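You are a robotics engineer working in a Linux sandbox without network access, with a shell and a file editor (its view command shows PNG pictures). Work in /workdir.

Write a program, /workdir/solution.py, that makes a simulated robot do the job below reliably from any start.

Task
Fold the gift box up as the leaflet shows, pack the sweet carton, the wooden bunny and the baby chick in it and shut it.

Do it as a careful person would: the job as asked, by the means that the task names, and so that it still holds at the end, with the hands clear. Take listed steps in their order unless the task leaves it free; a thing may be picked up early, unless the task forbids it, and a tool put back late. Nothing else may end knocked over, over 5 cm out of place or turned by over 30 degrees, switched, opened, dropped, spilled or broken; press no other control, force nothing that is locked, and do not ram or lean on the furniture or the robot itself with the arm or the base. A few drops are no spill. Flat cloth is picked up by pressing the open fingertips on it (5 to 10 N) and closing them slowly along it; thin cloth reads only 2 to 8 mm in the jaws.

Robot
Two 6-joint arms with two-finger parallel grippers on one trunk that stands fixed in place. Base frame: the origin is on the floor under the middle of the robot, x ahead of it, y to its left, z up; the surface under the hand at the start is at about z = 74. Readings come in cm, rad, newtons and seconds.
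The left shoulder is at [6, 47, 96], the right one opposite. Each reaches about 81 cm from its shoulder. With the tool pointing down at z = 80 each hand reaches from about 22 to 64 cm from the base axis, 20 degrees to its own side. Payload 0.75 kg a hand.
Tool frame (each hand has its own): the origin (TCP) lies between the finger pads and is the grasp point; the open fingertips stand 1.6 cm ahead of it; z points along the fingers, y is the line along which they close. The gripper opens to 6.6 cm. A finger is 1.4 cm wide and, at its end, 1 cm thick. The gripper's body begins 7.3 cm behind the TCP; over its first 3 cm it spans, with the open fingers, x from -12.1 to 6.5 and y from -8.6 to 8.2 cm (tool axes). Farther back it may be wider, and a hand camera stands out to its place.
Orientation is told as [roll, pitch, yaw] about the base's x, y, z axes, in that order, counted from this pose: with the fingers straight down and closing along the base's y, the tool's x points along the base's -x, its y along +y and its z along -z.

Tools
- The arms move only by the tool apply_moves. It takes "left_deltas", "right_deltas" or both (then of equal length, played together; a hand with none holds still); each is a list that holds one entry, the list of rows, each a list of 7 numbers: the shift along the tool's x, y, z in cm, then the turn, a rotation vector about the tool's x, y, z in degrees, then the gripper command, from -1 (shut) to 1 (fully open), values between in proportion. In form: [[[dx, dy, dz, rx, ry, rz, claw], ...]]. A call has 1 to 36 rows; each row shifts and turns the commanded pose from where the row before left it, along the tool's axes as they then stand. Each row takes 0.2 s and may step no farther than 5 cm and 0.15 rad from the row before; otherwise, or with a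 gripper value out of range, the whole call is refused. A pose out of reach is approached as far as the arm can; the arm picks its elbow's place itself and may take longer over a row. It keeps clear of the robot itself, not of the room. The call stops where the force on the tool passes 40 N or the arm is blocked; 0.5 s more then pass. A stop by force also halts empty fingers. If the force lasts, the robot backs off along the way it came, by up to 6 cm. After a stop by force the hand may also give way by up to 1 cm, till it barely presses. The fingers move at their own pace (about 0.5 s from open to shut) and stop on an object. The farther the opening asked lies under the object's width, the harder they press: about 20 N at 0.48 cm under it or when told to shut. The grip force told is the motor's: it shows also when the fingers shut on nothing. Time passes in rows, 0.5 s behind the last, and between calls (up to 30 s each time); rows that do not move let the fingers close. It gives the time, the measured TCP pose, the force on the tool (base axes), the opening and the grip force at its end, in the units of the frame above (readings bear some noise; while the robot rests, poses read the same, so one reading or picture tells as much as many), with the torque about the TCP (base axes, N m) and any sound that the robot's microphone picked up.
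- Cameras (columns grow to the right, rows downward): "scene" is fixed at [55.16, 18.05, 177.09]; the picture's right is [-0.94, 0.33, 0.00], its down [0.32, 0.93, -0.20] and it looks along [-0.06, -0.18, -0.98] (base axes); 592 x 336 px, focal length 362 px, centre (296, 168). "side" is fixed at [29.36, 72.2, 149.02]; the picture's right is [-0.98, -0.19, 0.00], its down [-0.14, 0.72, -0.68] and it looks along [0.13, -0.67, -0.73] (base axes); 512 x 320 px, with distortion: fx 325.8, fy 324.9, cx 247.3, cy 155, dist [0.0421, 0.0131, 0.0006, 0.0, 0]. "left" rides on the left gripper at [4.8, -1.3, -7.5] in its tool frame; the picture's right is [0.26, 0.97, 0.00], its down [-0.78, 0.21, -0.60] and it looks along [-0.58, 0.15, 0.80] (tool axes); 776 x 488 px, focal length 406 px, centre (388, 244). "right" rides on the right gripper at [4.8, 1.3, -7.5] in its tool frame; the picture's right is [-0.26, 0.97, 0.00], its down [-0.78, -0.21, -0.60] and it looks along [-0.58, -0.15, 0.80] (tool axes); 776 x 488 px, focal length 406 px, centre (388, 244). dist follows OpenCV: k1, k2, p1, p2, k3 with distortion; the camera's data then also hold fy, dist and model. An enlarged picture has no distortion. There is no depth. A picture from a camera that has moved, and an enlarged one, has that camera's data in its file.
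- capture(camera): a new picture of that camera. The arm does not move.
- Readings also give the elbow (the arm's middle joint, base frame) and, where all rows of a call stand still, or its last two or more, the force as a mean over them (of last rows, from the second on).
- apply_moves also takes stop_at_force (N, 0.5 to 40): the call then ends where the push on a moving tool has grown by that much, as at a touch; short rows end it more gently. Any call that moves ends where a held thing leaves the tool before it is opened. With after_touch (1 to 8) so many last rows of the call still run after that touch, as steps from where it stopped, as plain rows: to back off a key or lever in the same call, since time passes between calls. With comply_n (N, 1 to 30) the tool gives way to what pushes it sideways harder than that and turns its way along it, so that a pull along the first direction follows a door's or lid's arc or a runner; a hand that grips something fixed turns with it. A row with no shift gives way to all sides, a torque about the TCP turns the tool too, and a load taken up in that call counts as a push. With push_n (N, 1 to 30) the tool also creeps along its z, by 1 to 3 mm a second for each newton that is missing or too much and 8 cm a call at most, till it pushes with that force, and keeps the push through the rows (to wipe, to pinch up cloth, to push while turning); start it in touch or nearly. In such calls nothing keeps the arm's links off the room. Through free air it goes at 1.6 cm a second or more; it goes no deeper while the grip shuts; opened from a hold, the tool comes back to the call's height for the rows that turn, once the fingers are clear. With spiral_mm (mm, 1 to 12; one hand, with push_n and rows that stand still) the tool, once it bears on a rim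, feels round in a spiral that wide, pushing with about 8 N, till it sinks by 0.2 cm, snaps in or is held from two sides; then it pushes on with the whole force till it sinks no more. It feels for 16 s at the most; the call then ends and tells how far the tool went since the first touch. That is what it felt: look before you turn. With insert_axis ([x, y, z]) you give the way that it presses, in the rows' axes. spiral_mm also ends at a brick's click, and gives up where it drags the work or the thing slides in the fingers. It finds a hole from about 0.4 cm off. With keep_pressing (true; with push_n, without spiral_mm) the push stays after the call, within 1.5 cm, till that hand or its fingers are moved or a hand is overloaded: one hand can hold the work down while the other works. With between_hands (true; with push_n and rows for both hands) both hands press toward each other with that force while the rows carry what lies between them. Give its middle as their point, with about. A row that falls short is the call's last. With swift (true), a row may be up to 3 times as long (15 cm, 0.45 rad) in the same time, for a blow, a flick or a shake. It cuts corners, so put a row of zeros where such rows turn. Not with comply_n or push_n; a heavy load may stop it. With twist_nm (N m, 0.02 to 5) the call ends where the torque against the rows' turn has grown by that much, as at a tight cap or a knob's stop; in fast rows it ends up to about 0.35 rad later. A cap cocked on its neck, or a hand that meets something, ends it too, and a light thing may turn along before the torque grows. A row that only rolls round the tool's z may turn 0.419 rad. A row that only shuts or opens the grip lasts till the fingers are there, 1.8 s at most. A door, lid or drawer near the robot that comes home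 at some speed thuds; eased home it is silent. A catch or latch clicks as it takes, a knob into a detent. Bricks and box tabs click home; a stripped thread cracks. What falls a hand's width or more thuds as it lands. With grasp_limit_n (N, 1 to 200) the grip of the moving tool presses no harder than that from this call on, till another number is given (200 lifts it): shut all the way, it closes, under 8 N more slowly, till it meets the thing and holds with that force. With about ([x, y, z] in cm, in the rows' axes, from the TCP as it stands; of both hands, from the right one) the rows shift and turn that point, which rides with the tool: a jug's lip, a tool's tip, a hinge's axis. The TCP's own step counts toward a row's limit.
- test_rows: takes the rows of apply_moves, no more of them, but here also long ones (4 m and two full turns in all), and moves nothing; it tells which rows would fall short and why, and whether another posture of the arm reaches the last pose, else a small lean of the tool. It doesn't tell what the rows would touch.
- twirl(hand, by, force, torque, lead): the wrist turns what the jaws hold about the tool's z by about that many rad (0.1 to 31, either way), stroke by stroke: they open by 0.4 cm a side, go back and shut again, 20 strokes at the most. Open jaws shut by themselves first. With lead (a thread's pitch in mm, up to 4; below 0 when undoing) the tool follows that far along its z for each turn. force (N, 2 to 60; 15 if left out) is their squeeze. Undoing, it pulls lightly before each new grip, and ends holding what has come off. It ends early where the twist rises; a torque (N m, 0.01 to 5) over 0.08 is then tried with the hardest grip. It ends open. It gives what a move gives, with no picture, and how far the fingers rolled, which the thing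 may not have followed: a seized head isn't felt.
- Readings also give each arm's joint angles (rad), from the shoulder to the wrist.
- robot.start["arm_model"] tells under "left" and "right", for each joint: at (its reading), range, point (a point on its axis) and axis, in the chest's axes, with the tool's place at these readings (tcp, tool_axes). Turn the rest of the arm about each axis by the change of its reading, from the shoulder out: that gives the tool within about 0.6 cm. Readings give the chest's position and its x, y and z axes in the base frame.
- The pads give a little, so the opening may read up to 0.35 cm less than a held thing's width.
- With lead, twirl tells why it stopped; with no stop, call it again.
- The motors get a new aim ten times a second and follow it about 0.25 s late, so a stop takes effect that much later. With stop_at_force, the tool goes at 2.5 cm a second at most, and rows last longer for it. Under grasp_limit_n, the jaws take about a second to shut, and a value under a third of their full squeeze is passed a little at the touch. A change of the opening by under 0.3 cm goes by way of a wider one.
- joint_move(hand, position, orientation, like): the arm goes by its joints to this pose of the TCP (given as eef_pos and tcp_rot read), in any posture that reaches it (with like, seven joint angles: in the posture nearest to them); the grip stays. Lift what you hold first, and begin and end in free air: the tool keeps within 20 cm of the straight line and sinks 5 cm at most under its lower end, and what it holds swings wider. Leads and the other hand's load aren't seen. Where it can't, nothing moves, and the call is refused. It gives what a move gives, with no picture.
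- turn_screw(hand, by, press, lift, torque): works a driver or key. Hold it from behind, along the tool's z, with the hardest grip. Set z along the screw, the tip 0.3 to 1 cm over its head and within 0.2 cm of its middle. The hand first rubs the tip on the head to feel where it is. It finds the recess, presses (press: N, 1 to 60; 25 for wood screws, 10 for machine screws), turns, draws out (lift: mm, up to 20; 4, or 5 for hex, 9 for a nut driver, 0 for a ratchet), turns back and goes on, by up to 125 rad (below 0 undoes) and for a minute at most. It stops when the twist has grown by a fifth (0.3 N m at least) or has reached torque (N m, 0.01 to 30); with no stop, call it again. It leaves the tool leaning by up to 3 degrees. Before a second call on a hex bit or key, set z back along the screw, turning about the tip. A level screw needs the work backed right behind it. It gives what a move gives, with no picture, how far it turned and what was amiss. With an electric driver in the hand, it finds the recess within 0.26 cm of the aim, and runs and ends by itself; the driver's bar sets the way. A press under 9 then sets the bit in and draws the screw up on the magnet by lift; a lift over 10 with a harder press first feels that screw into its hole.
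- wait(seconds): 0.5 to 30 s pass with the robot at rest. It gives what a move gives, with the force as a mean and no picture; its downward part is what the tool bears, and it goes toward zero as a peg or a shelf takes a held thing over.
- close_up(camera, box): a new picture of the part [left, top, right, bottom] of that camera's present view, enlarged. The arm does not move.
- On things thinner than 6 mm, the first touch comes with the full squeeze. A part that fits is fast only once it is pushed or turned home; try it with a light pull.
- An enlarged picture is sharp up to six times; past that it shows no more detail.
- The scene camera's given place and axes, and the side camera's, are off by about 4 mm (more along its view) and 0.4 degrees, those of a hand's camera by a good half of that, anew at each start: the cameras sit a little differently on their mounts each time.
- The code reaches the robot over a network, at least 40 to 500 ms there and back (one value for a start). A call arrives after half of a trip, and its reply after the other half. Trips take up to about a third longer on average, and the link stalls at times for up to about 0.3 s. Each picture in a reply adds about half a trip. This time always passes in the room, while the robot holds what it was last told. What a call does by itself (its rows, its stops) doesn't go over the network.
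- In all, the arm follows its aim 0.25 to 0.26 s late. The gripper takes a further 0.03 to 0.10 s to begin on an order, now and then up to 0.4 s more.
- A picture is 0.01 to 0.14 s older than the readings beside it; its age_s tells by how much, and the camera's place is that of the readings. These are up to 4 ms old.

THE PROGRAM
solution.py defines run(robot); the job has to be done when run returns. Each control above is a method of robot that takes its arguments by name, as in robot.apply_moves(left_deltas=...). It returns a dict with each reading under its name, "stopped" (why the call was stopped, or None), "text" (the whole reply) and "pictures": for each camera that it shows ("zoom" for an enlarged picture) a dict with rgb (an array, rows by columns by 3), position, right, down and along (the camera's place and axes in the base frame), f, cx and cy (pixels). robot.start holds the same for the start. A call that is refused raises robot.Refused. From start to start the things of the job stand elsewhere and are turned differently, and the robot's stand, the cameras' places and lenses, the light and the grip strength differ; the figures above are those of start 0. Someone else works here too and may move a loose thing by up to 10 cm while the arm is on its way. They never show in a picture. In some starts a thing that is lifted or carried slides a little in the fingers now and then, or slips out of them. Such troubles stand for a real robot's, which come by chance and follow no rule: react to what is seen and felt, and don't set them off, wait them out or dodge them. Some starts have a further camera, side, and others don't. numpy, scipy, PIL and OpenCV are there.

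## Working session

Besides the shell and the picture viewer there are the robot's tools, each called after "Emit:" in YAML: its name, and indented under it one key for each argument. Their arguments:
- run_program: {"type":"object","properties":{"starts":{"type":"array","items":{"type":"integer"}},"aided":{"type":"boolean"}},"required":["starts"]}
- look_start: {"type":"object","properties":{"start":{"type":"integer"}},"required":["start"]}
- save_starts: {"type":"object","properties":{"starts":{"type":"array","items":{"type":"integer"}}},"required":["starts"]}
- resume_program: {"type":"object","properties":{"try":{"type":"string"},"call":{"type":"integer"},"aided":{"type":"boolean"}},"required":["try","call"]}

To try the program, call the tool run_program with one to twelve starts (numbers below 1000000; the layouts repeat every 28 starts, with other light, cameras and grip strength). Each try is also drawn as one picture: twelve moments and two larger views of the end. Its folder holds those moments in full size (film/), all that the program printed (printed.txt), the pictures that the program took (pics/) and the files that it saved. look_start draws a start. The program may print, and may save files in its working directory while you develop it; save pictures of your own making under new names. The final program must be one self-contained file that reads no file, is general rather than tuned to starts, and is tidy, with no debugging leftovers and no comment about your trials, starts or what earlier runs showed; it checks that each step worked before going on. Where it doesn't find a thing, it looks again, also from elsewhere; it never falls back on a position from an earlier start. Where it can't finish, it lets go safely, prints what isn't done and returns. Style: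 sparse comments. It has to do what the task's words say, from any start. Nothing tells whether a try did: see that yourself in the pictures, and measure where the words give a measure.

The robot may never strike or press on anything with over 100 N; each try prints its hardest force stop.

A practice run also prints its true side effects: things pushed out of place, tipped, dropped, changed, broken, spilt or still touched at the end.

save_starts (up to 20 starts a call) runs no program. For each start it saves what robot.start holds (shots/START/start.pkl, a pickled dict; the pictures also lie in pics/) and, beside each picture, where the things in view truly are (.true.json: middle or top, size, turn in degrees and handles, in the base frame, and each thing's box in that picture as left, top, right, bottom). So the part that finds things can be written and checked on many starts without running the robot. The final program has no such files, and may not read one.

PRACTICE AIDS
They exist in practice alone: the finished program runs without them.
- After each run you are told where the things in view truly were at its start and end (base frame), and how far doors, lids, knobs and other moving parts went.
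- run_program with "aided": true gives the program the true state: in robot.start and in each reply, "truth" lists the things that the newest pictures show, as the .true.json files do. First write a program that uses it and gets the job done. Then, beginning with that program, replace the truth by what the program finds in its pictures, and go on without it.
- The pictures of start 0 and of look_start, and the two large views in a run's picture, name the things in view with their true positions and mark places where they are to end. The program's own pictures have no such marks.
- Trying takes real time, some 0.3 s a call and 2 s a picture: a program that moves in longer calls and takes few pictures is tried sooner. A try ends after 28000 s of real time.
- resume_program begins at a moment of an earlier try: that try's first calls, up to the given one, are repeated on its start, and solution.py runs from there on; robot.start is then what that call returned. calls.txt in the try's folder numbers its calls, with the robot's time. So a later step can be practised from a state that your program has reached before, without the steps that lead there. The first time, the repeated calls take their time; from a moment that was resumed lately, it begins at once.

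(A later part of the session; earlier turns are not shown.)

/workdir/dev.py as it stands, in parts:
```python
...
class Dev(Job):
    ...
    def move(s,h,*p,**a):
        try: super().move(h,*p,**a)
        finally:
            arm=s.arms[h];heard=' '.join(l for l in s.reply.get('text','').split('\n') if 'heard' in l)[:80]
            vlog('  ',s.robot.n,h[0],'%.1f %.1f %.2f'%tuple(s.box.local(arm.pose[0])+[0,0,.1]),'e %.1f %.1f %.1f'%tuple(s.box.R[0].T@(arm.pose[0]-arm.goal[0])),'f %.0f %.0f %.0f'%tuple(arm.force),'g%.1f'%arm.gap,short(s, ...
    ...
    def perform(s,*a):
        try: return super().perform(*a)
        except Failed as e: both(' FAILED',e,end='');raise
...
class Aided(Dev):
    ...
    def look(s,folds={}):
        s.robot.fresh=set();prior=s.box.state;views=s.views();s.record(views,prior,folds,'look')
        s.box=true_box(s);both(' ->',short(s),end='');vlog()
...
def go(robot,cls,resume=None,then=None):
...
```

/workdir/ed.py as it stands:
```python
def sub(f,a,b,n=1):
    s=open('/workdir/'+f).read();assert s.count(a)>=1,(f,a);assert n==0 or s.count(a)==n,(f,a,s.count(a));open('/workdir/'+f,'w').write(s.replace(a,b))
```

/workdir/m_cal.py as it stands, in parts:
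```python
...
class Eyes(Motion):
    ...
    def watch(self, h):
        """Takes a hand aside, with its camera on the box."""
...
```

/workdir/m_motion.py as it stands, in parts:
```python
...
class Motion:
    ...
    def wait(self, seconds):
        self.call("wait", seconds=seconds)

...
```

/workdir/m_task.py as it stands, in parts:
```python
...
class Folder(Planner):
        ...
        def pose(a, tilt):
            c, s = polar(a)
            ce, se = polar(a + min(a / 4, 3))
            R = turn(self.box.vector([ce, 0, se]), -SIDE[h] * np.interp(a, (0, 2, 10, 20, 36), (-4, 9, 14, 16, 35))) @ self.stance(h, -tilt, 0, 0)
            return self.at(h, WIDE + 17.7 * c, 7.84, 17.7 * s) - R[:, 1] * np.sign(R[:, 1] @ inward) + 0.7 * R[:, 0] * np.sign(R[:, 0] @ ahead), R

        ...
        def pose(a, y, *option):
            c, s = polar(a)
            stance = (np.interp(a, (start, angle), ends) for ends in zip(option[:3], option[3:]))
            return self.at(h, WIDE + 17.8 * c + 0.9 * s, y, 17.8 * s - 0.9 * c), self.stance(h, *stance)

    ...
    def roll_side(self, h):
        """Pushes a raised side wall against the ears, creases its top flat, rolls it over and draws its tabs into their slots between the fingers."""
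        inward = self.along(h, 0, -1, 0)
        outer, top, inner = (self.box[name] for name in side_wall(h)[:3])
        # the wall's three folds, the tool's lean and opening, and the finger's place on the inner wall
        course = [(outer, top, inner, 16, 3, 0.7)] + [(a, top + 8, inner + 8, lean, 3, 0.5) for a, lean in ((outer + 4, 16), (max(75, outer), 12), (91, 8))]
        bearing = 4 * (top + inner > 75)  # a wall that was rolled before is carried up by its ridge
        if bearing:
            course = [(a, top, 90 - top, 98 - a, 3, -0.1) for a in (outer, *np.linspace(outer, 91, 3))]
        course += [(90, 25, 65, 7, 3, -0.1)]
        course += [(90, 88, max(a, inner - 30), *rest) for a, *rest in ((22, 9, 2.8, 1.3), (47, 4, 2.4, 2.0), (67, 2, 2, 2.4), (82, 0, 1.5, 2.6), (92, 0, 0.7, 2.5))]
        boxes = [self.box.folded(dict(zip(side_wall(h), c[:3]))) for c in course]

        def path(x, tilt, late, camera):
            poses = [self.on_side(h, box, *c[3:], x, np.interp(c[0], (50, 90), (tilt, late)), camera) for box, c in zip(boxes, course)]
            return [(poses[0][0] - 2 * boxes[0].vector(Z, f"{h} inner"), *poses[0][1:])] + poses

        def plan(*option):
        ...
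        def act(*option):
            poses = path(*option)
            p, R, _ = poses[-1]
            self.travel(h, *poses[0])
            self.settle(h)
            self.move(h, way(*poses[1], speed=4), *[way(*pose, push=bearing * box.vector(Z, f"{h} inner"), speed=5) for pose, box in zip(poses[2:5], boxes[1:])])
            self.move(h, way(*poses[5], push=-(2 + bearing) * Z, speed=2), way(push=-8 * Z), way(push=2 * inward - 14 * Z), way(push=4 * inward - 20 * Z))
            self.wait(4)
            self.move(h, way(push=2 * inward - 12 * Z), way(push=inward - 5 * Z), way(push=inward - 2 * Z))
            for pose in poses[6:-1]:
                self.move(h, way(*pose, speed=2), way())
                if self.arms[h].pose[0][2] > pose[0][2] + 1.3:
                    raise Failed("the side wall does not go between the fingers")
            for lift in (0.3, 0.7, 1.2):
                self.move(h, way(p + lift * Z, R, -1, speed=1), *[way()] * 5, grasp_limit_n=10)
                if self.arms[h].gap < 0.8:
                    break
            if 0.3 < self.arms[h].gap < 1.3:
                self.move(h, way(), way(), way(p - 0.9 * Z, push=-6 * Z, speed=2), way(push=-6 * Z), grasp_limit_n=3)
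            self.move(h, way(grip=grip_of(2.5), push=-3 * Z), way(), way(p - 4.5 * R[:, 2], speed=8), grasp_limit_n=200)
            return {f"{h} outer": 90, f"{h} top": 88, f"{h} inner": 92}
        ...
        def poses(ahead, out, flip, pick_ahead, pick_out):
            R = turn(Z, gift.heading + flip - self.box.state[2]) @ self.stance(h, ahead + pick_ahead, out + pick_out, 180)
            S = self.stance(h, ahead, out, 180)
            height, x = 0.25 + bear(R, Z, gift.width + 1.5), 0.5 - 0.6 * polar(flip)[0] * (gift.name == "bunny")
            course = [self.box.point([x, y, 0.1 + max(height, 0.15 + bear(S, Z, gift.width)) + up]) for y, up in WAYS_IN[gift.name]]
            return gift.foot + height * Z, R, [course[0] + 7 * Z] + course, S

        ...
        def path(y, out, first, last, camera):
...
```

```bash
cd /workdir; for s in 0 33 4; do awk '/roll the right side/{n++} n==1||n==2' runs/068_start$s/verbose.txt | cut -c1-130 | head -24; done; cat runs/068_start*/lines.txt | cut -d' ' -f2- | grep -v -E "^(left|right)_|^time|^chest" | sed 's/[-0-9.]\+/N/g' | sort | uniq -c | sort -rn | cut -c1-220 | head -20
```

```text
306 685s cpu43 20m roll the right side in:
   chose right 0.6 [ -0.4  14.5  24.5 180. ] []
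   310 r -0.3 -11.0 7.01 e 0.1 -0.3 -0.0 f -3 -6 1 g3.0 RBE90 RO90 RT5 RI47 
   311 r -0.4 -10.9 6.63 e 0.1 0.1 -0.1 f 4 -1 16 g3.0 RT12 RI70 
   313 r -0.3 -10.8 6.80 e 0.1 0.1 0.0 f -1 -3 3 g3.0 RT8 RI65 
   314 r -0.1 -9.0 6.29 e 0.3 0.0 0.4 f -2 -5 3 g3.0 RFE96 RT20 RI83 
   315 r -0.3 -8.4 5.15 e 0.1 0.0 0.1 f -2 -4 1 g2.6 RFE91 RO86 RT18 RI111 
   316 r -0.3 -8.3 4.52 e 0.1 0.1 0.3 f -3 -5 3 g2.2 RO89 RI125 
   317 r -0.2 -8.6 4.23 e 0.2 0.2 0.6 f -4 -9 4 g1.4 RO90 RI139 
   318 r -0.3 -8.8 4.24 e 0.2 0.0 0.3 f 4 5 -2 g0.9 RT34 RI133 
   319 r -0.5 -9.0 4.28 e -0.0 -0.2 -0.0 f 2 2 -4 g0.7 RT46 RI129 box(39.8 11.5 -5) 
   320 r -0.7 -9.1 1.92 e -0.3 -0.3 -0.8 f -1 -2 3 g0.7 RT52 RI127 
   321 r -2.3 -8.8 7.64 e -0.0 0.1 -0.1 f 3 6 -1 g2.5 Ba84 RBE88 RO61 RT24 RI80 
   323 r travel RO52 RI78
 -> Ba84 RO52 RT24 RI78

327 734s cpu46 22m roll the right side in:
   chose right 0.6 [ 0.5  8.2 34.5  0. ] []
   330 r 0.1 -11.0 6.72 e -0.4 -0.2 -0.2 f -3 -5 4 g3.0 RO86 RT31 
   331 r -0.4 -10.9 6.47 e -0.8 0.0 -0.4 f 2 2 14 g3.0 RT57 RI70 
   333 r -0.2 -10.9 6.71 e -0.7 0.0 -0.2 f -2 -4 0 g3.0 RO63 RT37 
   334 r 0.1 -8.2 6.93 e -0.4 0.8 1.5 f -4 -7 12 g3.0 Ba89 RBE124 RO75 RT60 RI52 
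 FAILED the side wall does not go between the fingers [SHORT 335 ["right hand out of reach, approached as far as the arm can: row 
 -> Fr85 Ba86 RBE86 RO50 RT35
313 698s cpu41 20m roll the right side in:
   chose right 0.5 [  0.   14.5  20.1 180. ] []
   318 r 0.2 -10.8 7.15 e 0.2 -0.1 0.1 f -3 -5 1 g3.0 RFE90 RO90 
   319 r 0.1 -10.8 6.51 e 0.1 0.2 -0.2 f 5 1 14 g3.0 RO86 RT13 RI76 
   321 r 0.1 -11.0 6.57 e 0.1 -0.0 -0.1 f -0 -1 3 g3.0 RT10 RI75 
   322 r 0.3 -8.9 6.39 e 0.3 0.1 0.5 f -4 -6 3 g3.0 RBE90 RO90 RT12 RI83 
   323 r 0.1 -8.3 5.41 e 0.1 0.1 0.4 f -3 -5 1 g2.6 RO87 RT10 RI113 
   324 r 0.1 -8.2 4.54 e 0.1 0.3 0.4 f -2 -5 1 g2.2 RI129 
   325 r 0.1 -8.4 4.30 e 0.1 0.4 0.6 f -3 -4 4 g1.5 RO90 RT12 RI141 
   326 r -0.1 -8.7 4.26 e -0.1 0.1 0.3 f 4 6 -2 g1.0 RT31 RI135 
   327 r -0.2 -8.9 4.33 e -0.2 -0.1 0.0 f 2 2 -4 g0.7 RT43 RI130 
 [STOP 328 stopped in row 7 (right hand): the held thing left the tool; the comma]   329 r -0.2 -8.9 2.70 e -0.2 -0.0 -0.0 f -1 1 
   330 r -1.2 -8.6 9.14 e 0.3 0.3 1.3 f 3 5 -1 g2.5 Ba83 RFE88 RBE88 RO52 RT26 RI78 box(42.8 7.3 -5) 
 -> Ba83 RO52 RT26 RI78

336 748s cpu43 22m roll the right side in:
   chose right 0.5 [ 0.8 -0.5 32.7  0. ] []
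   340 r 0.5 -11.0 6.27 e -0.3 -0.2 -0.6 f -2 -4 1 g3.0 RO58 RT28 RI86 
   341 r 0.5 -11.4 6.11 e -0.4 -0.4 -0.7 f 5 1 10 g3.0 RBE83 RO54 
   343 r 0.6 -11.3 6.29 e -0.2 -0.3 -0.6 f 1 2 -2 g3.0  
   344 r 1.3 -8.6 6.73 e 0.4 0.4 1.3 f -4 -6 10 g3.0 Fr91 Ba85 RBE108 RO68 RT39 RI74 box(42.6 7.7 -3) 
 FAILED the side wall does not go between the fingers   346 l -4.8 3.8 8.73 e 0.4 -0.1 0.8 f 3 -2 -2 g3.0 RBE84 RO50 RT26 RI78 box
 -> RBE84

312 695s cpu41 20m roll the right side in:
   chose right 0.7 [ -0.1  14.2  22.7 180. ] []
   318 r -0.0 -11.0 7.11 e 0.1 -0.3 0.1 f -2 -5 2 g3.0 RBE89 RO90 
   319 r -0.0 -11.0 6.53 e 0.1 -0.1 -0.2 f 3 -4 16 g3.0 RO85 RT14 RI76 
   321 r -0.0 -10.8 6.67 e 0.1 0.2 -0.1 f 1 1 3 g3.0 RO88 RT8 RI69 
   322 r 0.2 -9.2 6.38 e 0.4 -0.1 0.5 f -2 -6 4 g3.0 RFE92 RO90 RT14 RI83 
   323 r 0.1 -8.3 5.54 e 0.2 0.0 0.5 f -2 -5 3 g2.6 RFE90 RT12 RI110 
   324 r -0.2 -8.3 4.57 e -0.1 0.2 0.4 f -2 -4 2 g2.2 RO88 RI128 
   325 r -0.2 -8.4 4.12 e -0.1 0.3 0.5 f -4 -6 4 g1.4 RO90 RT17 RI140 
   326 r -0.4 -8.7 4.10 e -0.2 0.1 0.2 f 3 5 -1 g0.9 RT35 RI133 
   327 r -0.5 -9.0 4.10 e -0.3 -0.1 -0.2 f 1 3 -5 g0.6 RT50 RI128 
   328 r -0.3 -8.9 2.41 e -0.2 -0.1 -0.3 f 2 2 7 g0.7 RT53 RI126 
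   329 r -2.1 -8.9 7.73 e -0.3 -0.1 -0.0 f 4 6 -1 g2.5 RBE88 RO55 RT26 RI79 
   331 r travel RO52 RI77
 -> RO52 RT26 RI77

335 744s cpu42 21m roll the right side in:
   chose right 0.8 [ 0.6  0.7 35.2  0. ] []
   338 r 0.3 -11.2 6.22 e -0.4 -0.4 -0.6 f -2 -4 2 g3.0 RBE98 RO63 RT29 RI86 
   339 r 0.3 -11.4 6.11 e -0.4 -0.5 -0.8 f 5 3 12 g3.0 RBE85 RO60 
   341 r 0.3 -11.5 6.30 e -0.3 -0.5 -0.6 f 0 0 -2 g3.0 RO56 
   342 r 0.5 -8.5 6.90 e -0.1 0.5 1.5 f -5 -6 11 g3.0 Ba88 RBE114 RO72 RT42 RI72 
 FAILED the side wall does not go between the fingers   344 l -5.7 4.1 7.85 e -0.1 -0.1 -0.0 f 2 -2 -3 g3.1 Fr82 Ba86 RBE85 RO49 R
 -> Fr82 RBE85 RO49
     12 taken
     12 right joints allow a turn about the tool's z of: [N, N]
     12 left joints allow a turn about the tool's z of: [N, N]
     12 N times; it has an f, cx and cy of its own
      4 right hand out of reach, approached as far as the arm can: row N (row N: the arm can't take that pose from this posture; short by N cm and N rad)
      2 stopped in row N (right hand): the held thing left the tool; the commanded pose is now the measured one
      1 stops so far: N, the hardest at N N
      1 stopped in row N (right hand): the force on the tool passed its limit at N N (the readings are from after the stop); the commanded pose is now the measured one
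      1 right hand out of reach, approached as far as the arm can: row N (row N: the arm would meet the robot's body; short by N cm and N rad)
```

```bash
cd /workdir; for s in 0 30 33 47 50 21 15 3 1 4 13 24; do echo "== $s"; grep -v "^cal" runs/068_start$s/log.txt | grep -v "roll the right" | awk '{ $1="";$3=""; print}' | cut -c1-120 | grep -E "lift the back|raise the back|FAIL|STOP|SHORT|END|lift the front|fold the front|Error" | sed 's/the //; s/wall//' | tr '\n' '|' | cut -c1-900; echo; done; cat v/fall.txt | cut -c1-150 | grep -v "^   done" | head -60
```

```text
== 0
 82s  2m lift back : l+0.6 -> box(37.0 21.2 -7) l1.1 -> Ba6| 145s  4m lift back : l0.9 -> Ba15 box(37.3 20.9 -9)| 173s  5m raise back : l+-0.3 r+-3.4 -> l-0.0 -> Ba43 box(37.0 21.1 -8)| 223s  7m raise back : l0.8 -> Ba78| 288s  8m lift front : l+0.9 -> l1.2 -> Fr54 Ba77| 385s  11m fold front: l1.0 -> Fr85 box(42.4 11.9 -10)|

== 30
 85s  2m lift back : l+0.4 r+1.3 -> box(27.7 2.5 -25) r1.8 ->| 144s  4m lift back : r1.8 -> box(28.1 2.6 -22)| 184s  6m lift back : r1.8 ->| 224s  7m lift back : r1.8 -> box(28.4 2.7 -20)| 264s  8m lift back : r1.7 -> Ba5 box(28.7 2.8 -18)| 304s  9m lift back : r1.4 -> Ba11 Li-2 box(29.0 2.9 -16)| 332s  10m raise back : l+-1.3 r+0.8 -> r0.8 -> Ba44 Li1| 381s  11m raise back : r0.8 -> Ba79| 448s  13m lift front : l+1.0 -> l1.1 -> Fr55| 551s  15m fold front: l1.2 -> Fr84 box(42.1 7.1 -14)|

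== 33
 79s  2m lift back : l+1.1 -> box(35.1 7.9 3) l1.1 -> Ba6 Li-2 box(35.4 7.7 0)| 138s  4m lift back : l0.9 -> Ba16 Li-0| 168s  5m raise back : l+-0.2 r+-0.9 -> l-0.1 -> Ba42| 213s  6m raise back : l0.9 -> Ba79 Li1| 274s  8m lift front : l+0.8 -> l0.8 -> Fr55 Ba77| 370s  10m fold front: l1.1 -> Fr75 Ba82 box(43.8 7.7 -11)| 403s  11m fold front: l0.9 -> Fr91 LFE-12 RFE-12 box(45.2 7.1 -15)|

== 47
 79s  2m lift back : l+1.3 -> box(33.5 10.7 23) l1.9 -> Ba4 Li-2 box(33.7 10.8 21)| 139s  4m lift back : l1.9 -> Ba12| 167s  5m raise back : l+1.0 FAILED the box has moved -> box(34.7 10.8 25 z75.2 t12)| 186s  5m raise back : l+1.1 FAILED the box has moved -> box(35.3 10.8 28 z75.2 t12)| 195s  6m raise back : l+0.9 -> box(36.0 10.9 32) l0.8 -> Ba43 Li0| 228s  7m raise back : l1.0 -> Ba79| 290s  8m lift front : l+0.5 r+0.8 -> r0.9 -> Fr50| 383s  11m fold front: l0.9 -> Fr77 Ba82 box(43.4 13.1 -0)|

== 50
 75s  2m lift back : l+1.0 -> box(38.4 10.8 7) l1.0 -> Ba2| 132s  4m lift back : l0.9 -> Ba16 box(38.7 10.7 5)| 174s  5m raise back : l+-0.1 r+-3.3 -> l0.0 -> Ba43 box(38.3 10.7 6)| 222s  7m raise back : l0.8 -> Ba79| 286s  8m lift front : l+0.7 -> l1.1 -> Fr55| 386s  11m fold front: l1.1 -> Fr80 box(43.7 12.1 -6)|

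== 21
 83s  2m lift back : l+0.8 -> box(34.0 17.6 -12) l1.1 -> Ba6 Li-2 box(34.3 17.5 -14)| 149s  4m lift back : l0.9 -> Ba15 Li-0| 179s  5m raise back : l+-0.4 r+-0.8 -> l-0.1 -> Ba43| 233s  7m raise back : l0.9 -> Ba120 Li4 Tu2 RW-17| 327s  9m lift front : l+0.3 r+-0.0 -> RO2 RT3 RI3 l0.8 -> box(41.4 17.1 -2)| 389s  11m lift front : l0.9 -> Fr10 Ba75 box(42.2 17.0 -8)| 436s  12m lift front : l1.0 -> Fr56 box(42.5 16.8 -9)| 529s  15m fold front: l1.6 [STOP 241 stopped in row 8 (right hand): the force on the tool passed its limit ]|

== 15
 88s  2m lift back : l+1.2 -> box(30.2 15.4 16) l1.9 -> Ba4 RW4 box(30.5 15.3 14)| 155s  4m lift back : l1.9 -> Ba14 RW1 box(30.8 15.1 12)| 189s  5m raise back : l+0.9 -> l0.9 -> Ba44| 239s  7m raise back : l0.8 -> Ba79| 339s  9m lift front : l+0.4 r+-3.5 -> l0.6 -> Fr8 Ba77 box(39.8 14.9 -20)| 412s  11m lift front : l0.8 -> Fr57 box(40.0 14.8 -22)| 518s  14m fold front: l0.9 -> Fr85 box(40.4 14.8 -22)|

== 3
 84s  2m lift back : l+0.3 r+0.8 -> box(32.0 2.7 -15) r0.8 -> box(32.3 2.8 -13)| 146s  4m lift back : r0.6 -> box(32.7 2.9 -10)| 189s  6m lift back : r0.3 ->| 233s  7m lift back : r0.2 -> box(33.2 3.2 -7)| 279s  8m lift back : r-0.0 l+0.5 r+-0.1 -> l0.6 -> Ba4| 348s  10m lift back : l0.4 -> Ba13 box(33.4 3.1 -9)| 380s  11m raise back : l+-0.3 r+0.3 -> r0.3 -> Ba42 box(33.1 3.1 -9)| 426s  12m raise back : r0.8 -> Ba79| 490s  14m lift front : l+1.0 -> l1.1 -> Fr55| 591s  16m fold front: l0.9 -> Fr85 box(42.0 6.9 -10)|

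== 1

== 4
 80s  2m lift back : l+1.0 -> box(36.8 14.2 0) l1.0 -> Ba13 box(37.1 14.0 -2)| 141s  4m raise back : l+0.1 r+-2.0 -> l-0.1 -> Ba44| 188s  6m raise back : l0.9 -> Ba79| 251s  7m lift front : l+0.9 -> l1.0 -> Ba77| 304s  9m lift front : l0.8 -> Fr55 box(42.2 11.9 -11)| 388s  11m fold front: l1.2 -> Fr82 Ba84 box(43.3 11.5 -14)|

== 13
 87s  2m lift back : l+1.2 -> box(33.5 16.3 14) l1.9 -> box(33.8 16.1 11)| 149s  4m lift back : l1.9 -> box(34.2 15.8 8)| 195s  6m lift back : l1.9 -> Ba3 box(34.6 15.6 5)| 241s  7m lift back : l1.8 -> Ba14 box(35.0 15.3 2)| 286s  8m raise back : l+0.2 r+-2.0 -> l0.3 -> Ba44| 336s  10m raise back : l0.8 -> Ba79| 405s  11m lift front : l+0.7 -> RO2 RT3 RI3 l0.7 ->| 465s  13m lift front : l0.9 -> Fr55 Ba77 box(42.2 12.8 -8)| 560s  15m fold front: l1.0 -> Fr86 RT-0 RI1 carton(-6.8 -40.4 1.4 134 t0) bunny(-1.2 -34.5 1.2 44 t0) chick(4.9 -29|

== 24
 83s  2m lift back : l+0.5 r+-9.9 -> box(37.1 12.0 -24) l0.6 -> box(37.2 11.8 -26)| 153s  5m lift back : l0.5 -> Li-2 box(37.4 11.6 -28)| 200s  6m lift back : l0.4 -> box(37.4 11.4 -30)| 245s  8m lift back : l0.3 -> Li0| 295s  9m lift back : l0.2 -> Ba13 box(37.6 11.0 -34)| 342s  11m raise back : l+-0.9 r+0.6 -> r0.9 -> Ba45| 392s  12m raise back : r0.8 -> Ba79| 422s  13m move box for the front : l1.3 FAILED the left hand can't reach [49.7 12.3 97.3] ->| 441s  13m move box for the front : l1.1 FAILED the left hand can't reach [49.7 12.2 97.3] ->| 444s  13m lift front : l+0.9 -> l0.9 -> Fr55| 549s  16m fold front: r-0.3 l+0.6 -> l0.6 -> Fr84|

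0 [36.9 21.  -6. ]
   raise the back wall l-0.3[H |-0.3lwing L1|||||] r-5.7 l-0.3[ |-0.3lwing|||||] 
1 [ 32.3  12.7 -12. ]
   raise the back wall l-0.3[H 0.6things|-0.3lwing|||||] r-0.2[H |0.1rwing L1|||||] r-0.2[ |0.1rwing L1|||||] 
2 [ 28.3   2.4 -25. ]
3 [ 32.3   2.9 -15. ]
4 [36.9 14.2 -1. ]
5 [34.9  8.1  3. ]
6 [26.1  3.2 -4. ]
7 [37.9 15.8 -8. ]
   raise the back wall l-0.4[H 0.6lwing L1|-0.4lwing L1|||||] r-2.0 l-0.3[  L1|-0.3lwing L1|||||] 
8 [ 25.9   2.6 -20. ]
9 [ 35.7  10.9 -17. ]
   raise the back wall l-0.8[H 0.0lwing L1|-0.8lwing L1|||||] r-0.0[H |0.3rwing L1|||||] r-0.0[ |0.3rwing L1|||||] 
10 [30.8 11.4 31. ]
11 [31.2  9.9 -9. ]
12 [38.  19.7  5. ]
13 [33.5 16.  14. ]
14 [ 28.5   5.3 -22. ]
15 [30.1 15.3 16. ]
   lift the front wall l-0.2[H L1 |0.4env|-0.2env||] r-0.4[H |0.4env|-0.4env||] l-0.1[ |0.4env|-0.1env||] 
   pack the carton r-1.1[  L1||-0.5tuck|-1.0lid|-1.1lid L1] l-0.1[ 0.3lid L1||||0.6rtop] 
16 [ 33.9   8.1 -23. ]
17 [32.6  5.6 20. ]
18 [ 25.2   8.6 -27. ]
19 [33.7 10.3 22. ]
20 [ 25.9  13.3 -10. ]
21 [ 33.1  17.9 -10. ]
   roll the right side in r-0.1[ ||||||| L1 0.4arm| L1 0.2arm| L1 0.1arm| L1 0.2arm] r-0.4[H ||||||| L1| L1| L1| L1] r-0.4[ ||||||| L1| L1| L1| L1] 
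22 [38.1 10.8  7. ]
23 [37.1 17.2  8. ]
24 [ 36.8  11.9 -24. ]
25 [35.7 19.3 24. ]
26 [ 33.   20.3 -11. ]
27 [24.3 15.5  9. ]
```

```bash
cd /workdir; cat runs/068_start1/log.txt | cut -c1-300; tail -14 runs/068_start21/verbose.txt | cut -c1-200; cat > e1.py <<'E'
from ed import sub
sub('m_task.py','''            self.move(h, way(*poses[5], push=-(2 + bearing) * Z, speed=2), way(push=-8 * Z), way(push=2 * inward - 14 * Z), way(push=4 * inward - 20 * Z))
            self.wait(4)
            self.move(h, way(push=2 * inward - 12 * Z), way(push=inward - 5 * Z), way(push=inward - 2 * Z))
''','''            self.move(h, way(*poses[5], push=-(2 + bearing) * Z, speed=2), way(push=inward - 8 * Z), way(push=3 * inward - 16 * Z))
            start = self.arms[h].pose[0]
            for force in (6, 8, 10, 12, 14):
                self.move(h, way(push=force * inward - 21 * Z))
                if (self.arms[h].pose[0] - start) @ inward > 0.45:
                    break
            self.wait(4)
            self.move(h, way(push=4 * inward - 12 * Z), way(push=2 * inward - 5 * Z), way(push=inward - 2 * Z))
''')
sub('m_task.py','(90, 25, 65, 7, 3, -0.1)','(90, 25, 65, 0, 3, -0.1)')
E
python3 e1.py; cat > solution.py <<'E'
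import sys;sys.path.insert(0,'/workdir')
from dev import *
def once(M):
    M.attempt=1
    f=M.perform(['right'],M.roll_side);M.watch('right');M.look(f)
def run(robot): go(robot,Aided,'068_start33/ck_313.pkl',once)
E
```

```text
END the flat box is not to be seen
182 410s cpu81
 -> RO-0 RT1 RI9
   chose left 1.7 [ 0. 40.  0.  0. 25.  0.] []
   227 l -10.7 5.0 7.60 e 0.1 0.0 0.1 f 2 0 3 g0.0 Li22 Tu1 RBE-3 
   229 l 10.2 11.0 17.45 e 0.0 -0.0 0.3 f 6 0 0 g0.0 Li9 RBE-1 
   230 l travel Ba86
 -> Ba86 Li9

234 529s cpu38 15m fold the front:
   chose left 1.6 [-35.   -0.1  87.2] []
   238 l -1.3 2.0 3.15 e 0.1 -0.2 0.3 f -2 2 4 g0.0 Fr132 Ba84 box(43.9 16.4 -14) 
   240 l -8.5 2.4 3.89 e -0.2 0.2 -0.2 f -0 2 1 g0.0 Fr78 chick(-0.7 -29.1 2.0 -108 t0) 
 [STOP 241 stopped in row 8 (right hand): the force on the tool passed its limit ]
END stopped in row 8 (right hand): the force on the tool passed its limit at 40 N (the readings are from after the stop); the commanded pose is now the measured one
241 561s cpu40
```

Emit:
resume_program:
  try: "068_start33"
  call: 313
  aided: true

```text
start 33: the program ran to its end; ended at 747 s after 25 calls; force stops 0; side effects: gift box front is still touched; picture: runs/069_start33/film.png
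truly, at the start (base frame, cm): gift box middle [34.9, 8.1, 74.1], turned -87.0 degrees; sweet carton middle [54.2, -16.2, 75.5], turned -12.0 degrees; gift box inside top [35.3, 8.1, 74.2], turned -87.0 degrees; wooden bunny middle [52.9, -24.3, 75.3], turned -102.0 degrees; baby chick middle [50.8, -32.0, 76.1], turned -12.0 degrees; gift tray middle [52.5, -24.0, 74.5], turned -12.0 degrees; gift box right inner wall middle [35.8, -10.4, 74.1], turned to 0.0 degrees (shut 90.0, open 0.0); gift box front wall middle [26.6, 7.7, 74.1], turned to 0.0 degrees (shut 90.0, open 0.0); gift box back wall middle [43.2, 8.5, 74.1], turned to -0.0 degrees (shut 90.0, open 0.0); gift box right outer wall middle [35.5, -4.0, 74.1], turned to -0.0 degrees (shut 90.0, open 0.0); gift box right wall top middle [35.6, -7.2, 74.1], turned to 0.0 degrees (shut 90.0, open 0.0); gift box right front ear middle [27.2, -3.5, 74.1], turned to -0.0 degrees (shut 90.0, open 0.0); gift box left outer wall middle [34.3, 20.2, 74.1], turned to -0.0 degrees (shut 90.0, open 0.0); gift box right back ear middle [43.6, -2.7, 74.1], turned to 0.0 degrees (shut 90.0, open 0.0); gift box left front ear middle [26.2, 18.9, 74.1], turned to -0.0 degrees (shut 90.0, open 0.0); gift box left back ear middle [42.5, 19.7, 74.1], turned to 0.0 degrees (shut 90.0, open 0.0)
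truly, at the end (base frame, cm): gift box middle [42.7, 7.5, 74.1], turned -96.0 degrees; sweet carton middle [54.2, -16.2, 75.5], turned -12.0 degrees; gift box inside top [43.1, 7.5, 74.2], turned -96.0 degrees; wooden bunny middle [52.9, -24.3, 75.3], turned -102.0 degrees; baby chick middle [50.8, -32.0, 76.1], turned -12.0 degrees; gift box front wall middle [37.4, 8.1, 77.1], turned to 90.0 degrees (shut 90.0, open 0.0); gift box left front ear middle [40.7, 16.7, 76.9], turned to 87.7 degrees (shut 90.0, open 0.0); gift box left back ear middle [46.9, 16.1, 77.1], turned to 86.5 degrees (shut 90.0, open 0.0); gift box back wall middle [48.3, 6.9, 77.1], turned to 84.7 degrees (shut 90.0, open 0.0); gift box right front ear middle [38.8, -1.1, 76.9], turned to 87.3 degrees (shut 90.0, open 0.0); gift box left outer wall middle [44.0, 19.6, 74.1], turned to 0.0 degrees (shut 90.0, open 0.0); gift box lid middle [48.4, 6.9, 85.3], turned to 7.0 degrees (shut 90.0, open 0.0); gift box right inner wall middle [41.7, -2.8, 80.6], turned to 76.3 degrees (shut 90.0, open 0.0); gift box right back ear middle [45.1, -1.7, 77.1], turned to 87.5 degrees (shut 90.0, open 0.0); gift box right outer wall middle [41.6, -3.4, 76.5], turned to 51.2 degrees (shut 90.0, open 0.0); gift box left wall top middle [44.3, 22.8, 74.1], turned to 0.0 degrees (shut 90.0, open 0.0)
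truly, parts that move: gift box right inner wall turns from 90 (shut) to 0 (open) degrees: 0 at the start, -0.2 to 138.1 on the way, 76.3 at the end; gift box front wall turns from 90 (shut) to 0 (open) degrees: 0 at the start, 0 to 152.3 on the way, 90 at the end; gift box back wall turns from 90 (shut) to 0 (open) degrees: -0 at the start, -0 to 90.3 on the way, 84.7 at the end; gift box right outer wall turns from 90 (shut) to 0 (open) degrees: -0 at the start, -0.9 to 90.5 on the way, 51.2 at the end; gift box right wall top turns from 90 (shut) to 0 (open) degrees: 0 at the start, -0.7 to 52.2 on the way, 24.4 at the end; gift box right front ear turns from 90 (shut) to 0 (open) degrees: -0 at the start, -27.3 to 146.1 on the way, 87.3 at the end; gift box left outer wall turns from 90 (shut) to 0 (open) degrees: -0 at the start, -0 to 0.2 on the way, 0 at the end; gift box right back ear turns from 90 (shut) to 0 (open) degrees: 0 at the start, -6.4 to 148.7 on the way, 87.5 at the end
```

```bash
cd /workdir; cat runs/069*/verbose.txt | cut -c1-150
```

```text
   chose right 0.5 [  0.   14.5  20.1 180. ] []
   316 r travel Fr90 Ba84 Li7 LFE88 LBE87 RFE87 RBE88 RO42 RT2 RI40 box(43.0 7.4 -5)
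   319 r 0.2 -10.9 7.06 e 0.2 -0.2 0.0 f -2 -4 1 g3.0 RFE90 RBE90 RO90 
   320 r 0.1 -11.0 6.69 e 0.1 -0.0 -0.2 f 2 -4 12 g3.0 RO84 RT16 RI80 
   321 r 0.1 -10.7 6.66 e 0.1 0.2 -0.2 f 6 -1 17 g3.0 RO87 RT18 
   322 r 0.1 -10.6 6.67 e 0.1 0.4 -0.2 f 7 -2 16 g3.0 RI78 
   323 r 0.1 -10.5 6.67 e 0.1 0.5 -0.2 f 7 -2 14 g3.0 RO89 
   325 r -0.0 -10.8 6.83 e -0.0 0.2 -0.1 f -1 -4 1 g3.0 RO87 RI68 
   326 r 0.2 -9.1 6.49 e 0.2 -0.0 0.6 f 2 2 -0 g3.0 RO90 RI72 
   327 r 0.2 -8.3 5.45 e 0.2 0.1 0.4 f -2 -2 2 g2.6 RO88 RT19 RI103 
   328 r 0.0 -8.2 4.59 e 0.0 0.2 0.4 f -3 -2 2 g2.2 RI121 
   329 r -0.0 -8.4 4.21 e -0.0 0.3 0.5 f -3 -3 2 g1.5 RO90 RI138 
   330 r -0.1 -8.7 4.20 e -0.1 0.1 0.3 f 4 7 -2 g0.8 RT40 RI132 
   331 r -0.3 -8.8 2.49 e -0.3 0.0 -0.2 f 1 3 5 g0.7 RT52 RI127 
   332 r -1.6 -8.9 7.92 e -0.1 -0.1 0.1 f 3 5 -2 g2.5 RFE88 RBE88 RO55 RT24 RI79 
   334 r travel RO51 RI76
 -> Fr90 Ba85 Li7 LFE88 LBE86 RFE87 RBE88 RO51 RT24 RI76 box(42.9 7.3 -6)

DONE
338 746s cpu4
```

```bash
cd /workdir && ls && cat solution.py && wc -l m_*.py dev.py
```

```text
__pycache__
cal1.pkl
dev.py
e1.py
ed.py
ex1.py
fake.py
g1.py
g2.py
g3.py
lay.py
lg
lib0.py
m_box.py
m_cal.py
m_core.py
m_job.py
m_motion.py
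m_plan.py
m_room.py
m_task.py
m_vision.py
mk
off.py
old
pics
runs
sheet.py
shots
snap
solution.py
start0
t1.py
t_gift.py
t_survey.py
tune.py
v
why.py
import sys;sys.path.insert(0,'/workdir')
from dev import *
def once(M):
    M.attempt=1
    f=M.perform(['right'],M.roll_side);M.watch('right');M.look(f)
def run(robot): go(robot,Aided,'068_start33/ck_313.pkl',once)
  144 m_box.py
  174 m_cal.py
  169 m_core.py
  181 m_job.py
  183 m_motion.py
  113 m_plan.py
   86 m_room.py
  461 m_task.py
  246 m_vision.py
  118 dev.py
 1875 total
```

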